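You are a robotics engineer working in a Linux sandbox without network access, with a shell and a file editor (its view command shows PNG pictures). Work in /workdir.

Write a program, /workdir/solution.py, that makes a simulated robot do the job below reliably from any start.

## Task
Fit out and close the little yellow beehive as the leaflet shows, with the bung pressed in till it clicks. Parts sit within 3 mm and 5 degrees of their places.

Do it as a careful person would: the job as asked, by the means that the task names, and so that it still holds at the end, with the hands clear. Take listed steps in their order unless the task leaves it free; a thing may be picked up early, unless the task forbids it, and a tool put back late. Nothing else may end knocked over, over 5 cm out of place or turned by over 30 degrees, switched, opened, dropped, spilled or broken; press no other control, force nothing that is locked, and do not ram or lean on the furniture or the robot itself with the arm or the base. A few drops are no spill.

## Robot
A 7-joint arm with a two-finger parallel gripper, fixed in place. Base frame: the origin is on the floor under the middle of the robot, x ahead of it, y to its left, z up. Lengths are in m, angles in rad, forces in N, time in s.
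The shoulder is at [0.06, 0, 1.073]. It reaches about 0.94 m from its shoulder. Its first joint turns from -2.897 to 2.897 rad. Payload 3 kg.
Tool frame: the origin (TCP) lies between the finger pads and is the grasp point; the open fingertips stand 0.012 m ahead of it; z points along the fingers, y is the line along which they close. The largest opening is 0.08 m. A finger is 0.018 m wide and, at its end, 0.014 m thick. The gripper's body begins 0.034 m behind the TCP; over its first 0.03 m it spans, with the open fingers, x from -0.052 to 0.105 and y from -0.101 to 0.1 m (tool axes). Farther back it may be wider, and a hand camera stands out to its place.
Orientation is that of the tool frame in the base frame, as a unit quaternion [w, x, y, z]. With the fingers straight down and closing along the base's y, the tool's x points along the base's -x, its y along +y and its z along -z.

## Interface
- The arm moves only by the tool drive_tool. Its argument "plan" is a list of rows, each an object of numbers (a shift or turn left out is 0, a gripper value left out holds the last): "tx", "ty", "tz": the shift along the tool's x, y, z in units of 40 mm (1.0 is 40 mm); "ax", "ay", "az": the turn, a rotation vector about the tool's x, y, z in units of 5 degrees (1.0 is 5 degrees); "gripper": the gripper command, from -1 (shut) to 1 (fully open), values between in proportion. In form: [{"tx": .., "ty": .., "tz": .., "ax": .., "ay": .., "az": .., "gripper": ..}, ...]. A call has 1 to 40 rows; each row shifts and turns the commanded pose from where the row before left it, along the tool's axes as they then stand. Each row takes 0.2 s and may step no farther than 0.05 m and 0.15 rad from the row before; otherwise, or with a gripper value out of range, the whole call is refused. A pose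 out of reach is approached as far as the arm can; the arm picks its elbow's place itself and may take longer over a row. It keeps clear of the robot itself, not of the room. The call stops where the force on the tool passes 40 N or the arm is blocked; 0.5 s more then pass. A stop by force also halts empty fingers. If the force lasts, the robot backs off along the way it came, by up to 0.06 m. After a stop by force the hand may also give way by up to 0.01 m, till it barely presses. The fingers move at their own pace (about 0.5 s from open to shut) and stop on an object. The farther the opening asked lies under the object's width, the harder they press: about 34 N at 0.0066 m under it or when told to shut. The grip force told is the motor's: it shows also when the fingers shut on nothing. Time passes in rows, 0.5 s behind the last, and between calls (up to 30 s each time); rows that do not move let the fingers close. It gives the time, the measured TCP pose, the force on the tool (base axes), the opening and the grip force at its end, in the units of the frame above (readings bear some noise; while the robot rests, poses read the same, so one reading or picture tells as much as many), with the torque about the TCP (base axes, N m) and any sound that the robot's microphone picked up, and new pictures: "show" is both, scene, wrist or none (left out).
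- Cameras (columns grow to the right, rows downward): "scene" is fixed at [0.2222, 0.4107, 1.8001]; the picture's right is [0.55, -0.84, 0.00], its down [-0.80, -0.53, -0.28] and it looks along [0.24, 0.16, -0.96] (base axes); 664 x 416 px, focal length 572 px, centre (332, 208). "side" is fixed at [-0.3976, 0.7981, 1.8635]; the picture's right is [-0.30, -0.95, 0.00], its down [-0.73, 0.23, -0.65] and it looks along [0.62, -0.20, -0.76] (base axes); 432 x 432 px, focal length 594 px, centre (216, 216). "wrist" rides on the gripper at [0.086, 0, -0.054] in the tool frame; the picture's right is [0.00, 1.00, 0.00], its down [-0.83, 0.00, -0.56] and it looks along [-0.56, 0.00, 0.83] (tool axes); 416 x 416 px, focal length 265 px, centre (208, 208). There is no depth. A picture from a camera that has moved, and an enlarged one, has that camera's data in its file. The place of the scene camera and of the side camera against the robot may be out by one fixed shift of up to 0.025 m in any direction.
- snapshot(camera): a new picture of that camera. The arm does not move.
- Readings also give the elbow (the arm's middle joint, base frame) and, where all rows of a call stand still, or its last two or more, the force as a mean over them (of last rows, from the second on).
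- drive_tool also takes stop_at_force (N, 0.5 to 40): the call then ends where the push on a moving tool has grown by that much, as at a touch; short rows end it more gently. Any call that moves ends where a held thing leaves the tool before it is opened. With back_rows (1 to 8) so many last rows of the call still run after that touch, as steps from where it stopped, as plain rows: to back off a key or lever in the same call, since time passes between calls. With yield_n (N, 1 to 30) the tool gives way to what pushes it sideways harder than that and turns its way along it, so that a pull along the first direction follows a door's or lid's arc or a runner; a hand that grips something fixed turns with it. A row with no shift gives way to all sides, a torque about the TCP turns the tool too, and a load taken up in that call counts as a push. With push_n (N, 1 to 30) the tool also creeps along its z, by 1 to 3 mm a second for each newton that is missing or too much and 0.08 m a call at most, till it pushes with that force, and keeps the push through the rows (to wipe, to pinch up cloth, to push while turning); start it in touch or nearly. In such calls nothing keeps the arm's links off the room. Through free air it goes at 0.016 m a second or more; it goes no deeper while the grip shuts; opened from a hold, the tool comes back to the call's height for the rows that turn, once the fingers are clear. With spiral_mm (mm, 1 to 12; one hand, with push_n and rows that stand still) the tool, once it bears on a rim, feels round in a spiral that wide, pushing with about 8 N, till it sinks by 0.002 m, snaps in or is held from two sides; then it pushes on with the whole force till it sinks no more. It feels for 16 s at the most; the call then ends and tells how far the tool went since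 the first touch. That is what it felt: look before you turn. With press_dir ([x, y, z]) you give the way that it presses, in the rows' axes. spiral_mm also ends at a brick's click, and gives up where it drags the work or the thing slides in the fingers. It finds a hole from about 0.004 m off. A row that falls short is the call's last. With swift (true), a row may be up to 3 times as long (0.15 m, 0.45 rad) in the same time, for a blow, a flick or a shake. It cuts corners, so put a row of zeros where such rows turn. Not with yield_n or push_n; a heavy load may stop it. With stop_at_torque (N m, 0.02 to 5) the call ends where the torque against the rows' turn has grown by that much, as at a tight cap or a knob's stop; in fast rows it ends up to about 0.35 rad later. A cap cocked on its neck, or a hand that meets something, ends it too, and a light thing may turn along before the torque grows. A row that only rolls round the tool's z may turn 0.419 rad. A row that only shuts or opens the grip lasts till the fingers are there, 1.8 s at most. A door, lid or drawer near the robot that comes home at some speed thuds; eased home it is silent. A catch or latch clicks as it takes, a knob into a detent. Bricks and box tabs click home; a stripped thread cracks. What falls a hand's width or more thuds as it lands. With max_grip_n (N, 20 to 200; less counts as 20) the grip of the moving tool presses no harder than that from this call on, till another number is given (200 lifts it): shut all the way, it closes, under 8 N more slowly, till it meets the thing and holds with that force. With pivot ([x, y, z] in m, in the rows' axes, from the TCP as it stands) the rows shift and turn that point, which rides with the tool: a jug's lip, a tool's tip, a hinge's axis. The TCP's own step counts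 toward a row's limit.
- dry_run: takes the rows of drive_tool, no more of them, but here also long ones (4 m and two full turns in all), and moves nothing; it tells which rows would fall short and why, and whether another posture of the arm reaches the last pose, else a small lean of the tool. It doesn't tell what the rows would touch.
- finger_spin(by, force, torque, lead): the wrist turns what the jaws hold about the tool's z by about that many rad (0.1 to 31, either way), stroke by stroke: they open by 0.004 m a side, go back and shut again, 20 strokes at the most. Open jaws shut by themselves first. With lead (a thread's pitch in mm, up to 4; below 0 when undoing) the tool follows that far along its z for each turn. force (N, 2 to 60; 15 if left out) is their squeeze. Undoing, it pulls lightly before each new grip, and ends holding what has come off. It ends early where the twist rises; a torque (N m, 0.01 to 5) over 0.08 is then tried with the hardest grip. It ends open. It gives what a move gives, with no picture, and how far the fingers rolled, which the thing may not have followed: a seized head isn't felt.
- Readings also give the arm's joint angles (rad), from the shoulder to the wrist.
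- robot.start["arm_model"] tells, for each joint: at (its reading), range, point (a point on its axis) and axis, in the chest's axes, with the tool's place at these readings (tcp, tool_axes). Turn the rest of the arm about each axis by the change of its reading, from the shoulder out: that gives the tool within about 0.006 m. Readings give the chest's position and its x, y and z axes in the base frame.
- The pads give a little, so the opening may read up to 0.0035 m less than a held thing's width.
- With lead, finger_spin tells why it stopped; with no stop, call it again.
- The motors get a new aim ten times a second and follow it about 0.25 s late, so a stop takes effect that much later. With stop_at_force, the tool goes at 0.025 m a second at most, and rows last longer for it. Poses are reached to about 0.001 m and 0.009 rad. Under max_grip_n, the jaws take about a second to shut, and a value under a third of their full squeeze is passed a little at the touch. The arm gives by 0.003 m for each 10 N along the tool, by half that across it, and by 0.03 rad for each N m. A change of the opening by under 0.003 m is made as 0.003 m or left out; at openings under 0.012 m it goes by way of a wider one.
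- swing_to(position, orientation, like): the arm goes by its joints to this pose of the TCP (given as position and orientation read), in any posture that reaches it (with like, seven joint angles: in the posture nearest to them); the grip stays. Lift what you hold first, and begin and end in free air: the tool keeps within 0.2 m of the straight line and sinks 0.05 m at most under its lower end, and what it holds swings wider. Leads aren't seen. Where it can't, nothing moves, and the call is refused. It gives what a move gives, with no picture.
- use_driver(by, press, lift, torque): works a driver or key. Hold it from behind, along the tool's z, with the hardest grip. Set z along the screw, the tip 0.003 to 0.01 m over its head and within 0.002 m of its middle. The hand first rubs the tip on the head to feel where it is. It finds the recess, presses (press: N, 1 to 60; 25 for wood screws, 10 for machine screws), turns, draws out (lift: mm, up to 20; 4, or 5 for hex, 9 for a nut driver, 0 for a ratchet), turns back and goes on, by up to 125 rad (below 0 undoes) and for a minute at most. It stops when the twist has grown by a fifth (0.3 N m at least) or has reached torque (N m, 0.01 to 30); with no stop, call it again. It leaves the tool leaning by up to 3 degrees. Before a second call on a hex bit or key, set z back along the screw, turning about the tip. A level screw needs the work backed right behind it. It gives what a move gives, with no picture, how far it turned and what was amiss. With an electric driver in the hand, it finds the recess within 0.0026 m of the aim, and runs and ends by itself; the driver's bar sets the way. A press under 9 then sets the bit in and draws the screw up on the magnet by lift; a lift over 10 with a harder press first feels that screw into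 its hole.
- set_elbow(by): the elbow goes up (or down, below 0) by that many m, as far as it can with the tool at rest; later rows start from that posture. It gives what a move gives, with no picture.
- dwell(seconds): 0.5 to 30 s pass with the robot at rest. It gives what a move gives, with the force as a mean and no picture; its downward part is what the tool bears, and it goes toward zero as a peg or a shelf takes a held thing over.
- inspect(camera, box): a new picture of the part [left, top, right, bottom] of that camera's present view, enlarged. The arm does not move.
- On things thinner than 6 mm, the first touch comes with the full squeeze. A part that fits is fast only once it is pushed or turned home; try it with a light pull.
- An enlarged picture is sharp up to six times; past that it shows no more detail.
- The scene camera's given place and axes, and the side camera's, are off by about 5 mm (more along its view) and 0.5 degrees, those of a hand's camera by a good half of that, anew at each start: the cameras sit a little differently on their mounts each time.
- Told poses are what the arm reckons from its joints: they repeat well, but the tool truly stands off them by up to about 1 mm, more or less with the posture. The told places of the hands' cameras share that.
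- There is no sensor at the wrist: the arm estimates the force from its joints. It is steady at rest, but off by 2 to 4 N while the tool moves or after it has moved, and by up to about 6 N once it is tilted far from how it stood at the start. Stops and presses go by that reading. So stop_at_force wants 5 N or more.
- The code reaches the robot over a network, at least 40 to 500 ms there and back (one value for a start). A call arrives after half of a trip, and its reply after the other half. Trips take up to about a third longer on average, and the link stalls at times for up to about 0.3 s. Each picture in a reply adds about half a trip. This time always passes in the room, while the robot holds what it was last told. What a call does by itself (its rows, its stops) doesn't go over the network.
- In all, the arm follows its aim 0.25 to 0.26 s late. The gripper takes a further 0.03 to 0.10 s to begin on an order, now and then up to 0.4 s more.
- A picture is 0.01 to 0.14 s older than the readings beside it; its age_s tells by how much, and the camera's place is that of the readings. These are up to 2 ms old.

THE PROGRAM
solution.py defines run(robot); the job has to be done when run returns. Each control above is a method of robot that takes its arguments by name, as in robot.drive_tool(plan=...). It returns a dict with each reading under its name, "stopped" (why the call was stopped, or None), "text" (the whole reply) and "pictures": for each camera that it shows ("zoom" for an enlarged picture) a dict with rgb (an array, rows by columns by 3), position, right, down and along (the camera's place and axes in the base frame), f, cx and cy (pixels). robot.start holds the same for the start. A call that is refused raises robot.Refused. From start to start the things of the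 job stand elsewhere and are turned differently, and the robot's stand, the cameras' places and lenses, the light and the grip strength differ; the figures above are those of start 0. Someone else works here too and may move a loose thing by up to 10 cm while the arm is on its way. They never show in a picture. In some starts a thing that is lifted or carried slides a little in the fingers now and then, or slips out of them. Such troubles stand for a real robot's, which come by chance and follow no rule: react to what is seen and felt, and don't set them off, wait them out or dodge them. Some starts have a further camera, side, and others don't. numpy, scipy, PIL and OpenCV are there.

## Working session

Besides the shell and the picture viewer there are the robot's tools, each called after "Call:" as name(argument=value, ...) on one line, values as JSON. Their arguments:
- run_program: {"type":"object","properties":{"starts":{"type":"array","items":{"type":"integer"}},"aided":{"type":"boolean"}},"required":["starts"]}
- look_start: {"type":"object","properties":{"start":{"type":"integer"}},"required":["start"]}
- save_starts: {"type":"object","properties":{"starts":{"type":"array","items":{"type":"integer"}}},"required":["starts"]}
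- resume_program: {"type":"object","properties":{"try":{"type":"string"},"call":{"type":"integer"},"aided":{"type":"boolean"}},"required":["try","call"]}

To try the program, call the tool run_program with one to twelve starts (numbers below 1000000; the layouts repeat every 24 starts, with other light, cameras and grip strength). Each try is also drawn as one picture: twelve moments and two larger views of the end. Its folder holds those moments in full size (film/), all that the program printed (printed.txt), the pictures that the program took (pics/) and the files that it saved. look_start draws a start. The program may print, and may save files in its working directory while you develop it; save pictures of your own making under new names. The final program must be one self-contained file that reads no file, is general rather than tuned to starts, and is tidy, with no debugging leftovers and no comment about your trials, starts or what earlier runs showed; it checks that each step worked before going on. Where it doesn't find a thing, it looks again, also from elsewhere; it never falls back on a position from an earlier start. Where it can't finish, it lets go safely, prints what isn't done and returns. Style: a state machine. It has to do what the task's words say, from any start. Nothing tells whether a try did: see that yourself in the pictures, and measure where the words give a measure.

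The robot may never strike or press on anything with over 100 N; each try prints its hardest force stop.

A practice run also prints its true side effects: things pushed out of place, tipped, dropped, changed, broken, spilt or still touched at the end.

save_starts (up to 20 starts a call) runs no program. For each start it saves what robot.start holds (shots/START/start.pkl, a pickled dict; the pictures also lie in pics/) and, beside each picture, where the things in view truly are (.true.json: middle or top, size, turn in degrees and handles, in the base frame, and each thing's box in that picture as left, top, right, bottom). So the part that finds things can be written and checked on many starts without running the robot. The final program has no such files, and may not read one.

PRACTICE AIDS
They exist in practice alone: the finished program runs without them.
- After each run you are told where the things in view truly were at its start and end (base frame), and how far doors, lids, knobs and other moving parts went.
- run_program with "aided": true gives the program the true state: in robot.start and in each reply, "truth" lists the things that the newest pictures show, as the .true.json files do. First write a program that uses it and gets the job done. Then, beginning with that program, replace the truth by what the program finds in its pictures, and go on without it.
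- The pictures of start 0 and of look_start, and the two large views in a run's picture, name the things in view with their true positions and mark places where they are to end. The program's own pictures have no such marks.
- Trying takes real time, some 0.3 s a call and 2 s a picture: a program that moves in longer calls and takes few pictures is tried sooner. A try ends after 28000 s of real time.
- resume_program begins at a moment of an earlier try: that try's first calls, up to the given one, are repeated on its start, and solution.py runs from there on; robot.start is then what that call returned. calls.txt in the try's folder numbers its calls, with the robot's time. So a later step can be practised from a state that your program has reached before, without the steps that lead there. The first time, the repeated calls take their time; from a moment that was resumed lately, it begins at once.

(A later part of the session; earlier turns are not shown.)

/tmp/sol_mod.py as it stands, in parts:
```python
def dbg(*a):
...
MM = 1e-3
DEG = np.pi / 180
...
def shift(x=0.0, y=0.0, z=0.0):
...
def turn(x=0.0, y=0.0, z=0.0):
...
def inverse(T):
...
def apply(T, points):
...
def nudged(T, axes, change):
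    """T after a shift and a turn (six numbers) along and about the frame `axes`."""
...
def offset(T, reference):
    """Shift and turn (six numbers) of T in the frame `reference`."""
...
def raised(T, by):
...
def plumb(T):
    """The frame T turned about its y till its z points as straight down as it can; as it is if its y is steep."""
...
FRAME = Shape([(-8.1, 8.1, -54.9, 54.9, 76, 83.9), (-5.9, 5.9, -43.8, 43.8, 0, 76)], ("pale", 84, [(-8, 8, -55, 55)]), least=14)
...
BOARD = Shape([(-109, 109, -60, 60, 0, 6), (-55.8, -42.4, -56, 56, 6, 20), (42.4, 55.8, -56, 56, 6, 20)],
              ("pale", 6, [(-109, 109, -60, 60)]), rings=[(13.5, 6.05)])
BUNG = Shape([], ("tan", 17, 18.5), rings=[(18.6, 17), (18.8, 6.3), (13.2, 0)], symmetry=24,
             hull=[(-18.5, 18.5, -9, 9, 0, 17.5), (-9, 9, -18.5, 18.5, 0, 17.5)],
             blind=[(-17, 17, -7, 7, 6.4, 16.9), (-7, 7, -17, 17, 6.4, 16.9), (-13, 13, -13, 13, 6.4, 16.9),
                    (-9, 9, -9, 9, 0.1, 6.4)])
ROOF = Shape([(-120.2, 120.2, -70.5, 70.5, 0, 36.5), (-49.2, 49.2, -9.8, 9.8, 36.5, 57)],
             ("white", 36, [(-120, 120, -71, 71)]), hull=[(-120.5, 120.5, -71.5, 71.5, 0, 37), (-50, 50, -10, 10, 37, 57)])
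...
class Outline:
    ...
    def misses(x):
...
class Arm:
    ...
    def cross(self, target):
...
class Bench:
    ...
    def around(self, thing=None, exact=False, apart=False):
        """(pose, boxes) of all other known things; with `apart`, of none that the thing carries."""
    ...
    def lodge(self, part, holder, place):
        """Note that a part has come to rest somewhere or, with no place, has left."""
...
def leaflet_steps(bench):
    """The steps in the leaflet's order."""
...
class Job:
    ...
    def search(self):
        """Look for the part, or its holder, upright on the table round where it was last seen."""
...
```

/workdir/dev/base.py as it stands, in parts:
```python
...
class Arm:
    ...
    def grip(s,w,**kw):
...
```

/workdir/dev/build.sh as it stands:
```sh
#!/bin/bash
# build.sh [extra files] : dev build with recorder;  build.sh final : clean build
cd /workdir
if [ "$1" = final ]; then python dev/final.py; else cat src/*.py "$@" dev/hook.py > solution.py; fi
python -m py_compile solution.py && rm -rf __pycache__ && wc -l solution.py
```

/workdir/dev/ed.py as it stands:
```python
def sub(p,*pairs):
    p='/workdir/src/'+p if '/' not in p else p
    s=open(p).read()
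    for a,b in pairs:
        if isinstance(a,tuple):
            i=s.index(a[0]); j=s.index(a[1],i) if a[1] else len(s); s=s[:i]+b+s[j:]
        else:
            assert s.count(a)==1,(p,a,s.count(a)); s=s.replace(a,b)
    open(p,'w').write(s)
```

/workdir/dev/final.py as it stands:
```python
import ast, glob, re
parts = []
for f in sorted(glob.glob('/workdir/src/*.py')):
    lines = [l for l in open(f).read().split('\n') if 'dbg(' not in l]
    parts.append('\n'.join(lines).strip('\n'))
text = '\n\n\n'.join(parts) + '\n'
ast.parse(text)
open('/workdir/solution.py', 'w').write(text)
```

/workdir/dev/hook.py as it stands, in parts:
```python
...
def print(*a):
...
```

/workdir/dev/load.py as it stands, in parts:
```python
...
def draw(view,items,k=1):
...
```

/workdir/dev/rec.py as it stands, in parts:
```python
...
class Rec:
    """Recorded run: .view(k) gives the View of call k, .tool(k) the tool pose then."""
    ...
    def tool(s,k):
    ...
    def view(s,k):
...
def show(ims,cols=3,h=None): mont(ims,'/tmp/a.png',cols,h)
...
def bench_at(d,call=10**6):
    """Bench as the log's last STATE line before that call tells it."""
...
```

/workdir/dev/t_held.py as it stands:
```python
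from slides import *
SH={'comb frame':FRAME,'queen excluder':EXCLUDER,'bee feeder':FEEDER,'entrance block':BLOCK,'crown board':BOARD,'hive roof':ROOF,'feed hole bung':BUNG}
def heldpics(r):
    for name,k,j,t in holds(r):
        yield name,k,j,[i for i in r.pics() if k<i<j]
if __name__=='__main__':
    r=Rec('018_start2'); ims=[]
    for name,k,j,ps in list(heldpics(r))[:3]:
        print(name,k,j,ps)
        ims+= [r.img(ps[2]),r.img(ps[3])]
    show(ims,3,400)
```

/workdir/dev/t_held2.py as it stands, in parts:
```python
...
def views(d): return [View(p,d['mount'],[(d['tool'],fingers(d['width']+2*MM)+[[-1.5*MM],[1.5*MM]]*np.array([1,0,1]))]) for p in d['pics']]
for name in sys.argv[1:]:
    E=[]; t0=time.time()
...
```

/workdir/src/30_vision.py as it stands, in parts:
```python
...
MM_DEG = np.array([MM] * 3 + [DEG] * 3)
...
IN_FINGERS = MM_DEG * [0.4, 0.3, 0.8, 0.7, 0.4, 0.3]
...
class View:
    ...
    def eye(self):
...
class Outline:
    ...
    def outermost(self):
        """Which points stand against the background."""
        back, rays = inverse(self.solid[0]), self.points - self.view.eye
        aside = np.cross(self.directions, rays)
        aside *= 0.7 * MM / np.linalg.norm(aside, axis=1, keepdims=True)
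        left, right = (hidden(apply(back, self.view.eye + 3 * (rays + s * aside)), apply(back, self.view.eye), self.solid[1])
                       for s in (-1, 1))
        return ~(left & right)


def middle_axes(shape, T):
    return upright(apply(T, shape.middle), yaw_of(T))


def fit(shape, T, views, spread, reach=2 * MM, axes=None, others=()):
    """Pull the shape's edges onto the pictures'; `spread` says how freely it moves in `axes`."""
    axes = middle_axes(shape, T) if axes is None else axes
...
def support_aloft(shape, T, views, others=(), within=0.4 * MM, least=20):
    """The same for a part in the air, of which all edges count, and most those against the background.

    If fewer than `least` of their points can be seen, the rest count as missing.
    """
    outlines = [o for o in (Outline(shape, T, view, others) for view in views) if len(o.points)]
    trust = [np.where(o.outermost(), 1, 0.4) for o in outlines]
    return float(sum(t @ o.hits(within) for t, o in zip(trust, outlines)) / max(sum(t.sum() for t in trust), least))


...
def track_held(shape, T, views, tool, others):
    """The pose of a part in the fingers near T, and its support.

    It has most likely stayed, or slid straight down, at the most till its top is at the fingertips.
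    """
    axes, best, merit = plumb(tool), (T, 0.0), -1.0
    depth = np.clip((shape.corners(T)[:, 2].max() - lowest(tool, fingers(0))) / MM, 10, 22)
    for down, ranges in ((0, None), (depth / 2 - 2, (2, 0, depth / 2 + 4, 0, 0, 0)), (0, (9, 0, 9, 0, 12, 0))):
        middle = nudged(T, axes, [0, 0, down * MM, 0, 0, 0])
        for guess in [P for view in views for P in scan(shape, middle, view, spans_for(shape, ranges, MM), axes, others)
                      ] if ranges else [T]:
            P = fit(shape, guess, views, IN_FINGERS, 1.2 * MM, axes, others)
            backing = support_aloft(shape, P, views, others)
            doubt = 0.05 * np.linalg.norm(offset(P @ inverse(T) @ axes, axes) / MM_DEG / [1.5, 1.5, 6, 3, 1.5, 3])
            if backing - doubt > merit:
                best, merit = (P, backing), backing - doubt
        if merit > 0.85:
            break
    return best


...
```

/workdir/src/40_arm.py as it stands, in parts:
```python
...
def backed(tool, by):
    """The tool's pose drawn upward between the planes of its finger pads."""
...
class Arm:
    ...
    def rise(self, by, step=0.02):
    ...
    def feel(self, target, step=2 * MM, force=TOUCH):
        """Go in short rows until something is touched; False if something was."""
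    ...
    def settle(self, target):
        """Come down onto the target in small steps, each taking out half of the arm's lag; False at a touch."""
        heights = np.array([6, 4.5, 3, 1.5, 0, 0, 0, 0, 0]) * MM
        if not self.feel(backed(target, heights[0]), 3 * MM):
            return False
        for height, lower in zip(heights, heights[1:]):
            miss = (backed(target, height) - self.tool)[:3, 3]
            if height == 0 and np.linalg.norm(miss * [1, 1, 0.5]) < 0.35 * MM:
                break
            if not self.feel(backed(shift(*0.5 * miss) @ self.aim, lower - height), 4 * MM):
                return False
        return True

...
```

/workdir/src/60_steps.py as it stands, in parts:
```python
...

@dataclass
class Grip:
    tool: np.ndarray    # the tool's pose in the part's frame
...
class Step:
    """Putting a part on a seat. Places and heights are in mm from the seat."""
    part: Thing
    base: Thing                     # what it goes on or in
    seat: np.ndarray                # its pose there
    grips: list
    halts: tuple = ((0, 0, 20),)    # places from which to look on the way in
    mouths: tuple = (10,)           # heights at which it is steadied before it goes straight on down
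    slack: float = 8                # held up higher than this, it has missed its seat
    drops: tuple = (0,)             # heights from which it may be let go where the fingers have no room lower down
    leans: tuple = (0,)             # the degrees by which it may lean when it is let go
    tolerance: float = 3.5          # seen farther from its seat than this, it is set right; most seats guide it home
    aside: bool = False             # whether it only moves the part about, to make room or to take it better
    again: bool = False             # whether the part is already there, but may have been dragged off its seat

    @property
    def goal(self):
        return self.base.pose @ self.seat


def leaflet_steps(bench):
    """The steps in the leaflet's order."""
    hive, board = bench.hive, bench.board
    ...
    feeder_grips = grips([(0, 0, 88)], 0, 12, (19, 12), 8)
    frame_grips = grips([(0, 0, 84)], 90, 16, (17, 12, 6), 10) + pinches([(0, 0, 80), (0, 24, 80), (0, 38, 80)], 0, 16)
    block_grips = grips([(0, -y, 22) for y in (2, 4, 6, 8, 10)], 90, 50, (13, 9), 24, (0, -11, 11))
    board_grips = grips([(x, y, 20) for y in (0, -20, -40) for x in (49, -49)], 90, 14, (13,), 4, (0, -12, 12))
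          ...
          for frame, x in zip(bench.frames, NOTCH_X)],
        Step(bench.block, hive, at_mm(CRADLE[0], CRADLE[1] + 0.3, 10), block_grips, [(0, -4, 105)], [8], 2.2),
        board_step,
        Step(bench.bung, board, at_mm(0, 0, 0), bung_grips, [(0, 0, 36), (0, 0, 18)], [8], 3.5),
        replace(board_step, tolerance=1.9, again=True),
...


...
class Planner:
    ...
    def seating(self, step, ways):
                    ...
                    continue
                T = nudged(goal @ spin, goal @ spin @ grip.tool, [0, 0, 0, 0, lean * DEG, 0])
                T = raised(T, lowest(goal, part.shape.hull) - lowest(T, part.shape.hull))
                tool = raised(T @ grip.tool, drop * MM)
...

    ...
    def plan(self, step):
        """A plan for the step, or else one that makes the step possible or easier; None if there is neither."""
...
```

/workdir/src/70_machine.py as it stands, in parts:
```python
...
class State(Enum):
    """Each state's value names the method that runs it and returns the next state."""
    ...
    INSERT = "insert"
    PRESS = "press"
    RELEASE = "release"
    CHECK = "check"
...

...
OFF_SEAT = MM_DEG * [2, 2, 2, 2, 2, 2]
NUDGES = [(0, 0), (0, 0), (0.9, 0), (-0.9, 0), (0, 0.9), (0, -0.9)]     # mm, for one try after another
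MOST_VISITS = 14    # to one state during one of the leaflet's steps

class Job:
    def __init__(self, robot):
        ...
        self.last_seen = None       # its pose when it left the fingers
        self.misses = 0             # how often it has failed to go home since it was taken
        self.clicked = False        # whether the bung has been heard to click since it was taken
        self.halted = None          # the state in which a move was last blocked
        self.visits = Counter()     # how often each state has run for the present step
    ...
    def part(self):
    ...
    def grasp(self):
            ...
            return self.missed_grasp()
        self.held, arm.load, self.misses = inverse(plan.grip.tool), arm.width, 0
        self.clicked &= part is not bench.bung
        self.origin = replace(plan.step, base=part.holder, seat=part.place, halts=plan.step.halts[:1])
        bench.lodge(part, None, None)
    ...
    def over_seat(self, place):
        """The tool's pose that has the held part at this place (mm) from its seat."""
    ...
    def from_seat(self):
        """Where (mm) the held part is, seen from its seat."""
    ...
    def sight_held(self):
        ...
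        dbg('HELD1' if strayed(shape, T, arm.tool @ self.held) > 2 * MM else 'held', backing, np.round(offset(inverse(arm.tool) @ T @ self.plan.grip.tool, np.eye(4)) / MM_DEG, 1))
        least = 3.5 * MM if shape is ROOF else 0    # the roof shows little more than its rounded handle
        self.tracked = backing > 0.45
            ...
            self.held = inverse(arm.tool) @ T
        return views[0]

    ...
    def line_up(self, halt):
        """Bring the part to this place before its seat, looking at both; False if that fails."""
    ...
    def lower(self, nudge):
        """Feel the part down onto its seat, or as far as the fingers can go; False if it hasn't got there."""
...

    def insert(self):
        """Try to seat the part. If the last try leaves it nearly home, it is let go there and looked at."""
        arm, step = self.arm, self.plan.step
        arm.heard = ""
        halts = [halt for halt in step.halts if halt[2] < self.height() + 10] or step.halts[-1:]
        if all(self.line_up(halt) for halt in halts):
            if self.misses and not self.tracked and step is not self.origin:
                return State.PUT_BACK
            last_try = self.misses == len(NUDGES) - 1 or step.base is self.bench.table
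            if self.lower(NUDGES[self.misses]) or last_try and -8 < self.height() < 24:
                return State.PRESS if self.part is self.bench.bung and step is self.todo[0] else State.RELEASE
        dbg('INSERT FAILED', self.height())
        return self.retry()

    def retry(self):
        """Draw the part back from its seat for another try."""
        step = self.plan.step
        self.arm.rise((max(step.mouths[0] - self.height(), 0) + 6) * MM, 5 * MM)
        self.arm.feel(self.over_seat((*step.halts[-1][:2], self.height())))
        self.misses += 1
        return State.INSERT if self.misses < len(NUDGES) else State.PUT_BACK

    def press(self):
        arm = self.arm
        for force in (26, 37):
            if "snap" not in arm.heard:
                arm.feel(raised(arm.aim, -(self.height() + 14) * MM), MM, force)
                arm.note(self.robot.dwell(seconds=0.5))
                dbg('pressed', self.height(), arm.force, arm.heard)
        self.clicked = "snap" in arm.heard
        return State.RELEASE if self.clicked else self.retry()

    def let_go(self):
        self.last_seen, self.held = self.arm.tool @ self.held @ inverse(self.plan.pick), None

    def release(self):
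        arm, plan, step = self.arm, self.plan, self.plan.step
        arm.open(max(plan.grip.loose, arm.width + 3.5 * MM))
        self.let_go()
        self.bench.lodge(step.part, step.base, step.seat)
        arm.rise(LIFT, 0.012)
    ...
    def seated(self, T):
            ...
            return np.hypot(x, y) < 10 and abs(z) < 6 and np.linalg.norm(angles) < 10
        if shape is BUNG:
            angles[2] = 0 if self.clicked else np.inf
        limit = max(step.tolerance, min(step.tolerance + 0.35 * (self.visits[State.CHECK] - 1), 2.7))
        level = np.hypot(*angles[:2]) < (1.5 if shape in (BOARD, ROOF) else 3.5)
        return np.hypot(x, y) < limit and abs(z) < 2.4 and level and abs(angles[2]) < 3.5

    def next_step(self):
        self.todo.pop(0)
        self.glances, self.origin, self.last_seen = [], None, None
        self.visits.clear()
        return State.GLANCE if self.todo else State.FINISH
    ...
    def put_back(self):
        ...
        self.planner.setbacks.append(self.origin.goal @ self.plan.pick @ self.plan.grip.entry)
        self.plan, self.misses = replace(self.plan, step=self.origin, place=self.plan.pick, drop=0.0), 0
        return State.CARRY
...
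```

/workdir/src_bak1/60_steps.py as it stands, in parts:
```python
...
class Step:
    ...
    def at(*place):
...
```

View /tmp/a.png

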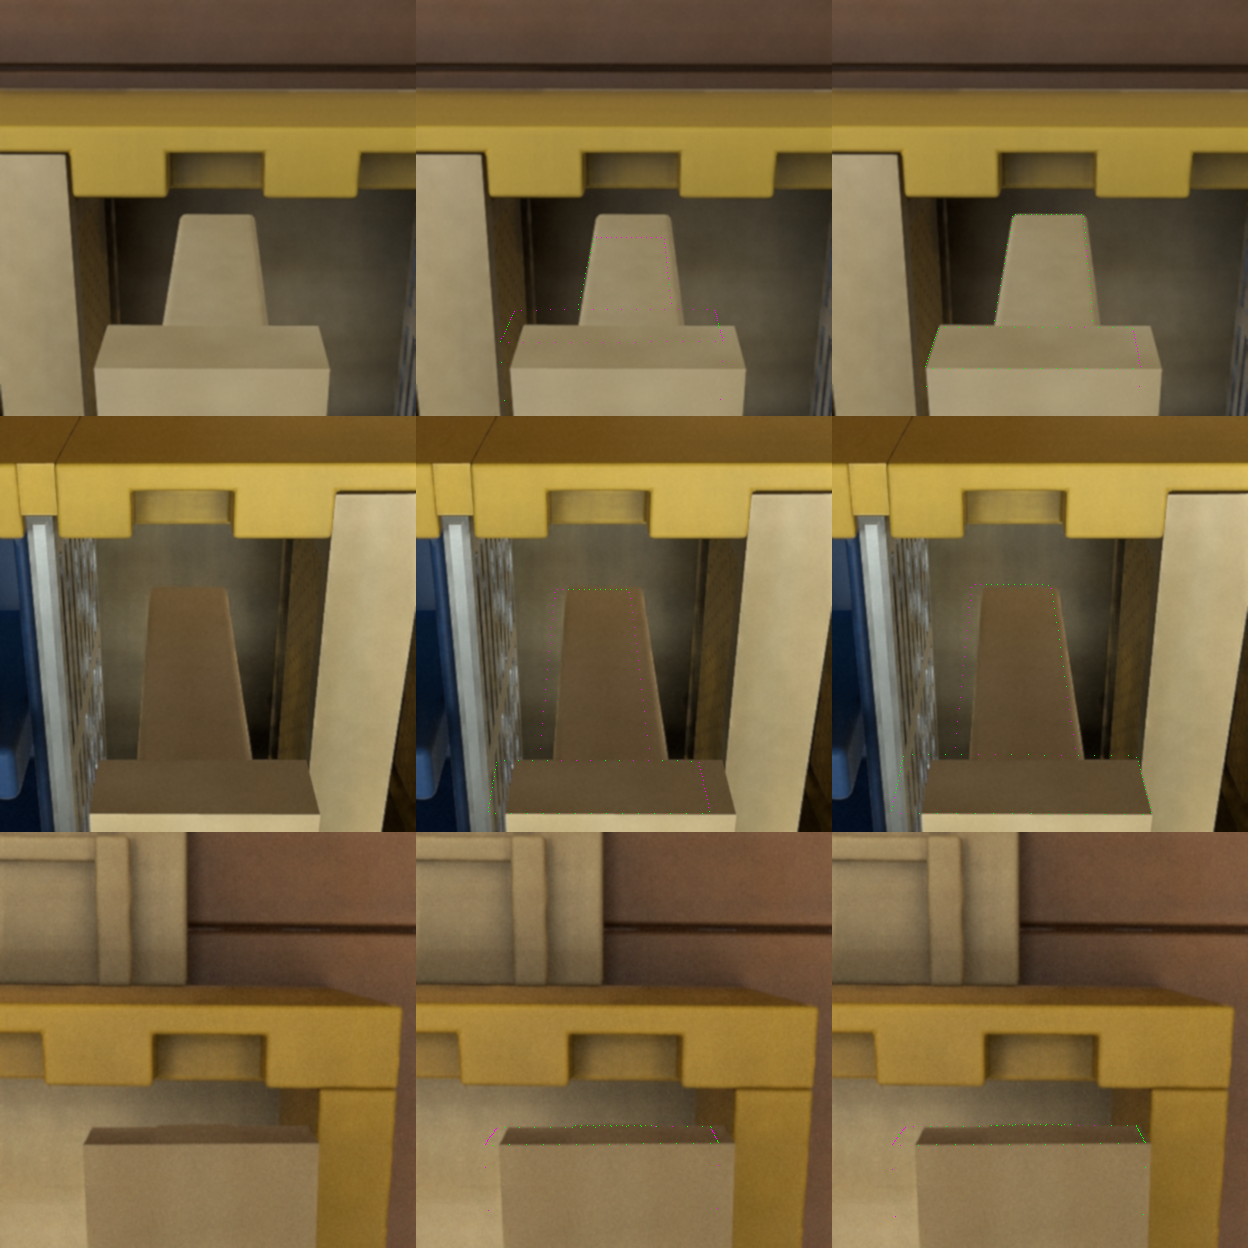

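```bash
cd /workdir/dev; python - <<'E'
from ed import sub
sub('./t_held2.py',("for name in sys.argv[1:]:","""def centred(d):
    sh=SH[d['name']]; T=d['T']; tool=d['tool']; y=tool[:3,1]; a=max(range(2),key=lambda a:abs(T[:3,a]@y)); v=T[:3,a]*np.sign(T[:3,a]@y)
    m0=apply(T,sh.middle)
    T=nudged(T,shift(*tool[:3,3]),np.r_[0,0,0,np.cross(v,y)]) if sh is not BUNG else T
    off=(T[:3,3]-tool[:3,3])@y; off=off-np.sign(off)*0.049*(sh is BOARD)
    T=shift(*-off*y)@T; d['T']=T
    return np.linalg.norm(m0-d['true']['centre'])<0.02 and abs(v@y)>0.99
D=[d for d in D if centred(d)]
for name in sys.argv[1:]:"""))
E
python t_held2.py frame block roof
```

```text
032_start37 191 true [-0.4  0.1] 0 nom 0.4 | err [-0.1 -1.7  0.3] 0.87
034_start36 224 true [ 1.1 -0.1] 3 nom 0.2 | err [ 1.  -0.8  0.5] 0.94
034_start6 201 true [-0.7 10.3] 1 nom 0.4 | err [-0.5  0.4 -0.1] 0.93
034_start6 295 true [0.5 3.8] 0 nom 0.1 | err [0.3 2.  0.1] 0.85
035_start10 134 true [-0.  -0.8] 1 nom 0.1 | err [-1.9  1.  -0.8] 0.74
035_start49 128 true [ 1.1 -0.2] 0 nom 0.2 | err [-0.4 -1.7  0.3] 0.86
035_start49 216 true [ 1.  -0.4] 0 nom 0.2 | err [ 0.  -1.6  0.3] 0.93
035_start55 226 true [-0.5 -0.7] 2 nom 0.1 | err [ 0.4  0.4 -1.7] 0.74
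035_start56 236 true [0.1 0.5] 2 nom 0.1 | err [-0.1  2.2 -1.6] 0.52
035_start57 227 true [-1.6  1.8] 4 nom 0.6 | err [-0.7  0.9 -0.7] 0.87
036_start50 177 true [ 1.6 -0.1] 2 nom 0.2 | err [-0.2 -1.2  0.3] 0.96
036_start59 123 true [ 0.2 -0.9] 0 nom 0.2 | err [-0.2  0.9  0.2] 0.40
036_start61 129 true [0.5 2.7] 0 nom 0.2 | err [-0.6 -1.5  0.3] 0.93
036_start61 173 true [-0.2 -0.6] 2 nom 0.3 | err [-0.2  0.1 -1.5] 0.71
036_start61 220 true [ 2.  -0.5] 3 nom 0.3 | err [-0.6  0.1  0.2] 0.95
039_start78 234 true [-0.1 -0.4] 2 nom 0.3 | err [-0.1 -0.5 -1.6] 0.65
039_start79 305 true [-0.5  2.9] 0 nom 0.1 | err [0.3 0.1 0.1] 0.87
039_start79 353 true [-0.2  4.2] 1 nom 0.3 | err [ 1.2 -1.4 -0.7] 0.57
039_start81 238 true [ 0.1 -0. ] 2 nom 0.1 | err [-0.4 -0.8 -1.9] 0.68
039_start82 239 true [0.1 0.7] 0 nom 0.0 | err [ 0.8 -1.8  0.1] 0.91
039_start82 332 true [-0.4 -0.2] 0 nom 0.1 | err [ 0.3 -1.5  0.3] 0.76
== frame 120 mean [-0.01 -0.08  0.01] rms [0.5  0.7  0.52] t 0.37
033_start38 352 true [0.6 0. ] 1 nom 0.5 | err [-2.2  3.   3.7] 0.87
034_start11 356 true [-0.3  0.9] 0 nom 0.0 | err [ 0.2 -1.8  0.2] 0.93
034_start4 447 true [-0.4  0.1] 0 nom 0.3 | err [ 0.5 -1.8  0.2] 0.87
034_start6 422 true [1.6 2.4] 3 nom 0.4 | err [-1.1  0.7 -0.3] 0.89
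== block 35 mean [-0.18 -0.12  0.19] rms [0.63 0.83 0.72] t 0.28
033_start2 463 true [-0.1 -0.6] 0 nom 0.3 | err [-1.9 -0.3  0.3] 0.68
033_start39 594 true [ 0.5 -0.1] 0 nom 0.3 | err [-1.5 -0.7  0.2] 0.87
034_start12 447 true [ 0.1 -0.5] 0 nom 0.6 | err [-1.4  1.5  0.9] 0.69
== roof 23 mean [-0.68 -0.28  0.31] rms [0.98 0.73 0.39] t 0.30
```

```bash
cd /workdir/dev; cp -r ../src ../src_bak6; cat > /tmp/c103.py <<'E'
from rec import *
r=Rec('041_start103'); b=bench_at('041_start103',190); b.lodge(b.frames[1],None,None)
print([l for l in r.txt.split('\n') if re.match(r'\[1[6-9]\d\] plan',l)])
g=[g for g in leaflet_steps(b)[3].grips]
m=[l for l in r.txt.split('\n') if re.match(r'\[1[6-9]\d\] plan',l)][-1]; p=np.array(re.search(r'plan \S+ \[([^\]]*)\]',m)[1].split(),float)
g=min(g,key=lambda g:np.linalg.norm(g.tool[:3,3]/MM-p))
for k in (193,):
    tool=r.tool(k); T=tool@inverse(g.tool); V=[r.view(k-1),r.view(k)]
    G,back=track_held(FRAME,T,V,tool,b.around(exact=True))
    print(k,back,np.round(offset(inverse(tool)@G@g.tool,np.eye(4))/MM_DEG,1))
    P=fit(FRAME,tool@nudged(np.eye(4),np.eye(4),MM_DEG*[-0.7,0,12.5,0,-3.5,0])@inverse(g.tool),V,IN_FINGERS,1.2*MM,plumb(tool),b.around(exact=True))
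    print('true',support_aloft(FRAME,P,V,b.around(exact=True)),np.round(offset(inverse(tool)@P@g.tool,np.eye(4))/MM_DEG,1))
    show([draw(V[1],[(FRAME,G)],2),draw(V[1],[(FRAME,P)],2)],2,600)
E
PYTHONPATH=.:$PYTHONPATH python /tmp/c103.py
python - <<'E'
from ed import sub
sub('30_vision.py',("""        return ~(left & right)
""","""        return ~(left & right)

    def doubled(self):
        \"\"\"Which points have another of the shape's edges right on top of their own in the picture.\"\"\"
        apart = (self.pixels[None] - self.pixels[:, None]) / self.scale[:, None, None]
        across, along = (np.abs(apart @ axis[..., None])[..., 0] for axis in (self.normals, self.tangents))
        other = np.linalg.norm(np.cross(self.points[None] - self.points[:, None], self.directions[:, None]), axis=2) > 3 * MM
        return (other & (across < 0.5 * MM) & (along < 2 * MM) & (np.abs(self.tangents @ self.tangents.T) > 0.95)).any(1)
"""),
("""    trust = [np.where(o.outermost(), 1, 0.4) for o in outlines]
""","""    trust = [np.where(o.outermost(), 1, 0.4) * np.where(o.doubled(), 0.4, 1) for o in outlines]
"""),
("""    for down, ranges in ((0, None), (depth / 2 - 2, (2, 0, depth / 2 + 4, 0, 0, 0)), (0, (9, 0, 9, 0, 12, 0))):
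        middle = nudged(T, axes, [0, 0, down * MM, 0, 0, 0])
""","""    middle = nudged(T, axes, [0, 0, (depth / 2 - 2) * MM, 0, 0, 0])
    for ranges in (None, (2, 0, depth / 2 + 4, 0, 0, 0), (9, 0, depth / 2 + 4, 0, 12, 0)):
"""))
E
PYTHONPATH=.:$PYTHONPATH python /tmp/c103.py; python t_held2.py frame block roof
```

```text
['[172] plan 0.847 [-0.  -1.2 80.6] tilt 12 entry [ 0.  0. -0.  0.  0.  0.] drop 0.000']
193 0.8381305405071804 [-1.2 -0.1  8.8  0.1 -7.5 -0.1]
true 0.3455490059953518 [-0.7 -0.1 12.4  0.1 -3.5 -0.2]
['[172] plan 0.847 [-0.  -1.2 80.6] tilt 12 entry [ 0.  0. -0.  0.  0.  0.] drop 0.000']
193 0.8100629553828442 [-2.3 -0.1 13.3  0.2 -2.2 -0.2]
true 0.3455490059953518 [-0.7 -0.1 12.4  0.1 -3.5 -0.2]
032_start37 191 true [-0.4  0.1] 0 nom 0.4 | err [-0.1 -1.7  0.3] 0.86
034_start36 224 true [ 1.1 -0.1] 3 nom 0.2 | err [ 0.9 -0.5  0.5] 0.96
034_start6 201 true [-0.7 10.3] 1 nom 0.4 | err [-0.5  0.4 -0.1] 0.93
034_start6 295 true [0.5 3.8] 0 nom 0.1 | err [0.3 2.  0.1] 0.85
035_start10 134 true [-0.  -0.8] 1 nom 0.1 | err [-1.9  1.  -0.8] 0.74
035_start49 128 true [ 1.1 -0.2] 0 nom 0.2 | err [-0.4 -1.7  0.3] 0.86
035_start49 216 true [ 1.  -0.4] 0 nom 0.2 | err [ 0.  -1.6  0.3] 0.93
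035_start55 226 true [-0.5 -0.7] 2 nom 0.1 | err [ 0.4  0.4 -1.7] 0.74
035_start56 236 true [0.1 0.5] 2 nom 0.1 | err [-0.1  2.2 -1.6] 0.52
035_start57 227 true [-1.6  1.8] 4 nom 0.6 | err [ 0.3 -1.4 -0.3] 0.89
036_start50 177 true [ 1.6 -0.1] 2 nom 0.2 | err [-0.2 -1.   0.4] 0.96
036_start59 123 true [ 0.2 -0.9] 0 nom 0.2 | err [-0.2  0.9  0.2] 0.40
036_start61 129 true [0.5 2.7] 0 nom 0.2 | err [-0.6 -1.5  0.3] 0.93
036_start61 173 true [-0.2 -0.6] 2 nom 0.3 | err [-0.2  0.1 -1.5] 0.71
036_start61 220 true [ 2.  -0.5] 3 nom 0.3 | err [-0.4  0.2  0.4] 0.90
039_start78 234 true [-0.1 -0.4] 2 nom 0.3 | err [-0.  -0.7 -1.6] 0.64
039_start79 305 true [-0.5  2.9] 0 nom 0.1 | err [0.3 0.3 0.1] 0.87
039_start79 353 true [-0.2  4.2] 1 nom 0.3 | err [ 1.2 -1.4 -0.7] 0.57
039_start81 238 true [ 0.1 -0. ] 2 nom 0.1 | err [-0.4 -0.8 -1.9] 0.68
039_start82 239 true [0.1 0.7] 0 nom 0.0 | err [ 0.8 -1.8  0.1] 0.91
039_start82 332 true [-0.4 -0.2] 0 nom 0.1 | err [ 0.3 -1.6  0.3] 0.76
== frame 120 mean [ 0.   -0.08  0.01] rms [0.5  0.7  0.52] t 0.41
034_start11 356 true [-0.3  0.9] 0 nom 0.0 | err [ 0.2 -1.8  0.2] 0.93
034_start4 447 true [-0.4  0.1] 0 nom 0.3 | err [ 0.5 -1.8  0.2] 0.87
034_start6 422 true [1.6 2.4] 3 nom 0.4 | err [-1.2  0.8 -0.3] 0.89
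== block 35 mean [-0.16 -0.15  0.07] rms [0.54 0.68 0.37] t 0.33
033_start2 463 true [-0.1 -0.6] 0 nom 0.3 | err [-1.9 -0.3  0.3] 0.67
033_start2 508 true [0.2 0.2] 0 nom 0.2 | err [-1.5 -0.2  0.6] 0.81
033_start39 594 true [ 0.5 -0.1] 0 nom 0.3 | err [-2.4 -1.   0.2] 0.73
== roof 23 mean [-0.7  -0.28  0.36] rms [1.09 0.71 0.42] t 0.50
```

View /tmp/a.png

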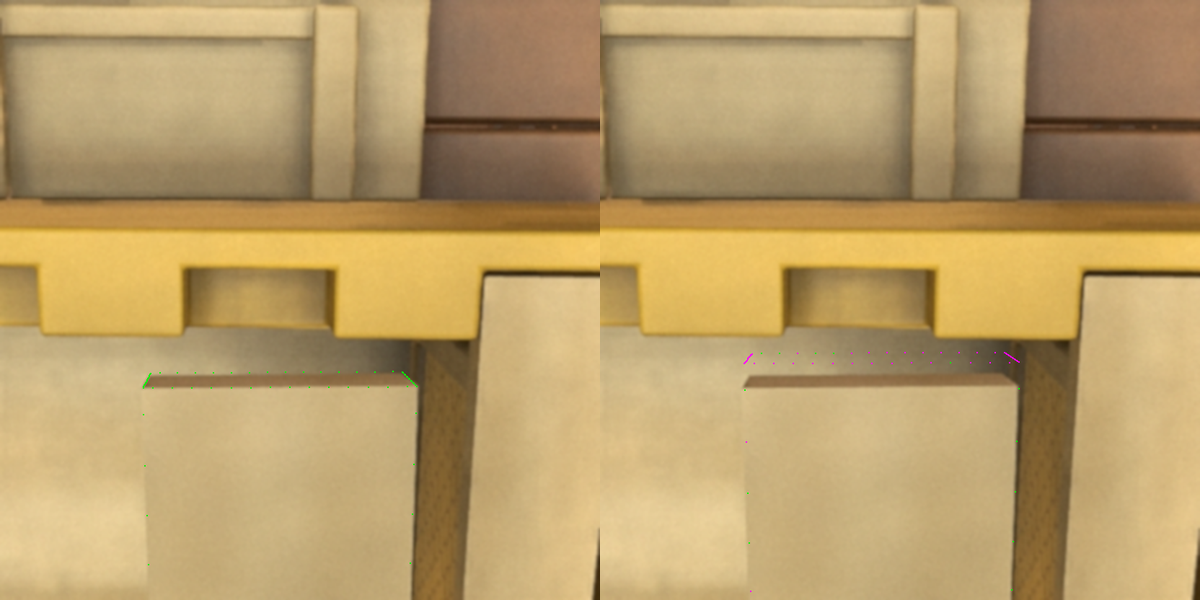

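```bash
cd /workdir/dev; python - <<'E'
from ed import sub
sub('40_arm.py',("""        if not self.feel(backed(target, heights[0]), 3 * MM):
            return False
""","""        above = backed(target, heights[0])
        if not self.feel(above, 3 * MM) and np.linalg.norm((above - self.tool)[:3, 3]) > 2.5 * MM:
            return False
"""))
sub('60_steps.py',
("""    tolerance: float = 3.5 ""","""    cant: float = 0                 # the degrees by which it has to lean toward the front till then
    snug: bool = False              # whether it counts as seated only once it has been felt or heard to go home
    tolerance: float = 3.5 """),
("""[(0, -4, 105)], [8], 2.2),""","""[(0, -4, 105)], [8], 2.2,
             cant=4, snug=True),"""),
("""[(0, 0, 36), (0, 0, 18)], [8], 3.5),""","""[(0, 0, 36), (0, 0, 18)], [8], 3.5, snug=True),"""),
("""90, 50, (13, 9), 24, (0, -11, 11))""","""90, 50, (13, 9), 20, (0, -11, 11))"""),
("""                T = nudged(goal @ spin, goal @ spin @ grip.tool, [0, 0, 0, 0, lean * DEG, 0])
""","""                T = goal @ turn(x=step.cant * DEG) @ spin @ grip.tool @ turn(y=lean * DEG) @ inverse(grip.tool)
"""),
("""@dataclass
class Plan:""",'''def likeliest(missed):
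    """Where (mm) to try next for a seat, with about 1 mm of play, that has been missed at these places."""
    grid = np.array(list(itertools.product(np.arange(-8, 9) * 0.3, repeat=2)))
    fits = np.abs(grid[:, None] - np.vstack([grid, *missed])).max(2) < 1
    odds = np.exp(-(grid ** 2).sum(1)) * 0.25 ** fits[:, len(grid):].sum(1)
    return grid[(odds @ fits[:, :len(grid)]).argmax()]


@dataclass
class Plan:'''))
sub('70_machine.py',
("""NUDGES = [(0, 0), (0, 0), (0.9, 0), (-0.9, 0), (0, 0.9), (0, -0.9)]     # mm, for one try after another
MOST_VISITS = 14 ""","""SWAYS = (0, 3, -3)  # mm across the hive, for one try after another to get a part's foot past the rim
MOST_TRIES = 7      # to seat a part, before it is put back and taken anew
MOST_VISITS = 24 """),
("""        self.misses = 0             # how often it has failed to go home since it was taken
        self.clicked = False        # whether the bung has been heard to click since it was taken
""","""        self.misses = []            # the places (mm from its seat) where it has been held up since it was taken
        self.went_home = False      # whether it has been felt to go home since then or, the bung, heard to click
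"""),
("""inverse(plan.grip.tool), arm.width, 0
        self.clicked &= part is not bench.bung
""","""inverse(plan.grip.tool), arm.width, []
        self.went_home = False
"""),
(("""        least = 3.5 * MM if shape is ROOF""","""        return views[0]"""),
"""        if shape is ROOF:       # it shows little more than its rounded handle, which tells only of a clear slide
            slide = (T - arm.tool @ self.held)[2, 3]
            T = raised(arm.tool @ self.held, slide if abs(slide) > 3.5 * MM else 0)
        self.tracked = backing > 0.45
        if self.tracked:
            self.held = inverse(arm.tool) @ T
"""),
(("""    def insert(self):""","""    def let_go(self):"""),
'''    def insert(self):
        """Try to seat the part. If the last try leaves it nearly home, it may be let go there and looked at."""
        arm, step = self.arm, self.plan.step
        arm.heard = ""
        at_seat = [(x, y) for x, y, height in self.misses if height < step.mouths[0] + 20]
        sway = SWAYS[(len(self.misses) - len(at_seat)) % len(SWAYS)]
        halts = [halt for halt in step.halts if halt[2] < self.height() + 10] or step.halts[-1:]
        if all(self.line_up((x, y + sway, height)) for x, y, height in halts):
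            if self.misses and not self.tracked and step is not self.origin:
                return State.PUT_BACK
            last_try = len(self.misses) == MOST_TRIES - 1 and not step.snug or step.base is self.bench.table
            self.went_home = self.lower(likeliest(at_seat))
            if self.went_home or last_try and -8 < self.height() < 24:
                return State.PRESS if self.part is self.bench.bung and step is self.todo[0] else State.RELEASE
        dbg('INSERT FAILED', self.height())
        return State.RETRY

    def retry(self):
        """Draw the part back for another try: straight out of its seat, then to the last halt that it has passed."""
        arm, step, height = self.arm, self.plan.step, self.height()
        self.misses.append(self.from_seat())
        x, y, halt = next((halt for halt in step.halts[::-1] if halt[2] > height), step.halts[0])
        arm.rise((step.mouths[0] - 6 - height) * MM, 5 * MM)
        arm.feel(self.over_seat((x, y, max(step.mouths[0], height) + 6)), 3 * MM)
        arm.rise((halt - self.height()) * MM, 5 * MM)
        return State.INSERT if len(self.misses) < MOST_TRIES else State.PUT_BACK

    def press(self):
        """Press the bung harder, step by step, till it clicks; then ease off."""
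        arm, idle, self.went_home = self.arm, self.arm.force, False
        for _ in range(9):
            arm.feel(raised(arm.aim, -3 * MM), MM, 15)
            dbg('pressed', self.height(), arm.force, arm.heard)
            self.went_home = "snap" in arm.heard
            if self.went_home and self.height() < 0.3 or np.linalg.norm(arm.force - idle) > 30:
                break
        arm.rise(arm.tool[2, 3] - arm.aim[2, 3], 3 * MM)
        return State.RELEASE if self.went_home else State.RETRY

'''),
("""    PRESS = "press"
""","""    RETRY = "retry"
    PRESS = "press"
"""),
("""        if shape is BUNG:
            angles[2] = 0 if self.clicked else np.inf
""","""        if step.snug and not self.went_home:
            return False
"""),
("""and level and abs(angles[2]) < 3.5""","""and level and (abs(angles[2]) < 3.5 or shape is BUNG)"""),
("""place=self.plan.pick, drop=0.0), 0""","""place=self.plan.pick, drop=0.0), []"""),
("""        self.glances, self.origin, self.last_seen = [], None, None
""","""        self.glances, self.origin, self.last_seen, self.went_home = [], None, None, False
"""),
)
E
cat > /tmp/x.py <<'E'
from load import *
m=[]
for k in range(8):
    n=likeliest(m); print(n); m.append(tuple(n))
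rng=np.random.default_rng(0); N=[]
for t in range(400):
    e=rng.normal(0,0.7,2); m=[]
    for k in range(1,15):
        p=likeliest(m)+rng.normal(0,0.25,2)
        if (np.abs(p-e+rng.normal(0,0.15,2))<[0.8,0.9]).all(): break
        m.append(tuple(p))
    N.append(k)
print(np.bincount(N))
E
PYTHONPATH=.:$PYTHONPATH python /tmp/x.py; cat t_plan.py; grep -n "misses\|clicked" ../src/*.py
```

```text
[0. 0.]
[-0.3 -0.3]
[0.3 0.6]
[ 0.6 -0.6]
[-0.9  0.3]
[1.2 0.3]
[-0.6 -0.9]
[-0.6  1.2]
[  0 219  75  27  21  11   9  11   5   5   5   4   2   1   5]
from data import *
class R: pass
LEAF={0:0,2:0,4:0,5:-45,7:0,9:0,11:0,25:0,27:85,30:9,32:0,34:50}
VERBOSE[0]=False
def mk(n):
    r=R(); r.start=pickle.load(open(f'/workdir/shots/{n}/start.pkl','rb')); b=Bench(Arm(r)); T=truth(n)
    b.table.pose=T['mating hive body']
    for th,k in((b.hive,'mating hive body'),(b.rack,'frame holder'),(b.stand,'excluder holder'),(b.feeder,'bee feeder'),(b.block,'entrance block'),(b.board,'crown board'),(b.bung,'feed hole bung'),(b.roof,'hive roof')): th.pose=T[k]
    b.leaflet.pose=b.hive.pose@shift(LEAF[n]*MM,.142)@LEAFLET_LEAN
    b.note_extent()
    return b
def desc(p):
    T=p.step.part.pose@p.pick@p.grip.tool
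    s='%s %d'%(p.step.part.name.split()[-1][:4],round(np.arcsin(T[2,0])/DEG))+(' drop%d'%(p.drop*1000) if p.drop else '')
    s+='' if np.allclose(p.grip.entry,p.grip.tool) else ' a%d s%d'%(np.linalg.norm((p.grip.entry-p.grip.tool)[:3,3])*1000,round(wrap(yaw_of(p.grip.entry)-yaw_of(p.grip.tool))/DEG))
    if p.step.aside: s+=' TO w%d %s y%d lean%d/%d'%(p.grip.width*1000,np.round(p.step.seat[:2,3]/MM),yaw_of(p.step.seat)/DEG,lean_of(p.step.seat)/DEG,angle_between(p.place,nearest_turn(p.step.part.shape.alike(np.eye(4)),p.place))/DEG)
    return s+'(%.1f)'%p.cost
def solve(b,P,st):
    out=[]
    for k in range(4):
        p=P.plan(st)
        if not p:
            c=P.clearing(st)
            if not c: out.append(st.part.name+' NONE'); break
            out.append('CLEAR by %d '%(np.linalg.norm((c.goal-c.part.pose)[:3,3])*1000)+desc(P.plan(c))); b.lodge(c.part,c.base,c.seat); continue
        out.append(desc(p))
        if p.step is st: break
        st.part.holder=b.table; st.part.pose=p.step.goal
    return out
if __name__=='__main__':
  for n in [int(a) for a in sys.argv[1:]] or sorted(RUNS):
    b=mk(n); out=[];t=time.time(); steps=leaflet_steps(b); P=Planner(b,steps); home=b.rack.place
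    for i,st in enumerate(steps):
      if not(i<6 and len(sys.argv)>1): out+=solve(b,P,st)
      b.lodge(st.part,st.base,st.seat); b.lodge(b.rack,b.table,home)
    print(n,'|'.join(out),round(time.time()-t,1),flush=True)
../src/30_vision.py:333:    def misses(x):
../src/30_vision.py:338:    top, mount = unpack(least_squares(misses, np.zeros(12), loss="soft_l1", f_scale=2).x)
../src/70_machine.py:60:        self.misses = []            # the places (mm from its seat) where it has been held up since it was taken
../src/70_machine.py:255:        self.held, arm.load, self.misses = inverse(plan.grip.tool), arm.width, []
../src/70_machine.py:359:        at_seat = [(x, y) for x, y, height in self.misses if height < step.mouths[0] + 20]
../src/70_machine.py:360:        sway = SWAYS[(len(self.misses) - len(at_seat)) % len(SWAYS)]
../src/70_machine.py:363:            if self.misses and not self.tracked and step is not self.origin:
../src/70_machine.py:365:            last_try = len(self.misses) == MOST_TRIES - 1 and not step.snug or step.base is self.bench.table
../src/70_machine.py:375:        self.misses.append(self.from_seat())
../src/70_machine.py:380:        return State.INSERT if len(self.misses) < MOST_TRIES else State.PUT_BACK
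../src/70_machine.py:552:        self.plan, self.misses = replace(self.plan, step=self.origin, place=self.plan.pick, drop=0.0), []
```

```bash
cd /workdir/dev; grep -h "pressed" ../runs/04*/log.txt | cut -c1-60; python t_plan.py 2>&1 | sed 's/.*\(|[^|]*bloc[^|]*\).*boar.*\( [0-9.]*\)$/\1 \2/' | head -30; ./build.sh
```

```text
[448] pressed 0.104 [-1.4 -0.5  0.7] snap
[717] pressed 0.467 [-0.5 -1.   2.8] snap
[453] pressed 0.342 [-0.9  0.3  1.9] snap
[404] pressed 0.358 [0.1 0.7 1.9] snap
[427] pressed -0.306 [ 0.6 -1.8  0.8] snap
[636] pressed -0.944 [-1.5 -0.1  6.1] snap
[585] pressed 0.006 [-1.4  0.   2.9] snap
[452] pressed 0.488 [0.8 1.2 1.3] snap
[507] pressed -1.329 [-0.7 -0.4  0.1] snap
[443] pressed -1.049 [-2.5 -0.3  0.9] snap
[422] pressed 0.170 [-1.3  1.1  0.2] snap
[431] pressed 0.359 [-0.1  0.9  0.1] snap
|bloc 28(1.5)  5.9
|bloc 24(1.4)  5.7
|bloc 16(3.2)  14.8
|bloc 28(3.0)  20.5
|bloc 16(3.4)  6.6
|bloc 12(5.6)  67.1
|bloc 24(3.1)  5.2
|bloc 16(2.9)  13.0
|bloc 24(2.2)  7.4
|bloc 24(1.9)  29.6
|bloc 24(2.0)  8.9
|bloc 16(3.0)  10.2
2391 solution.py
```

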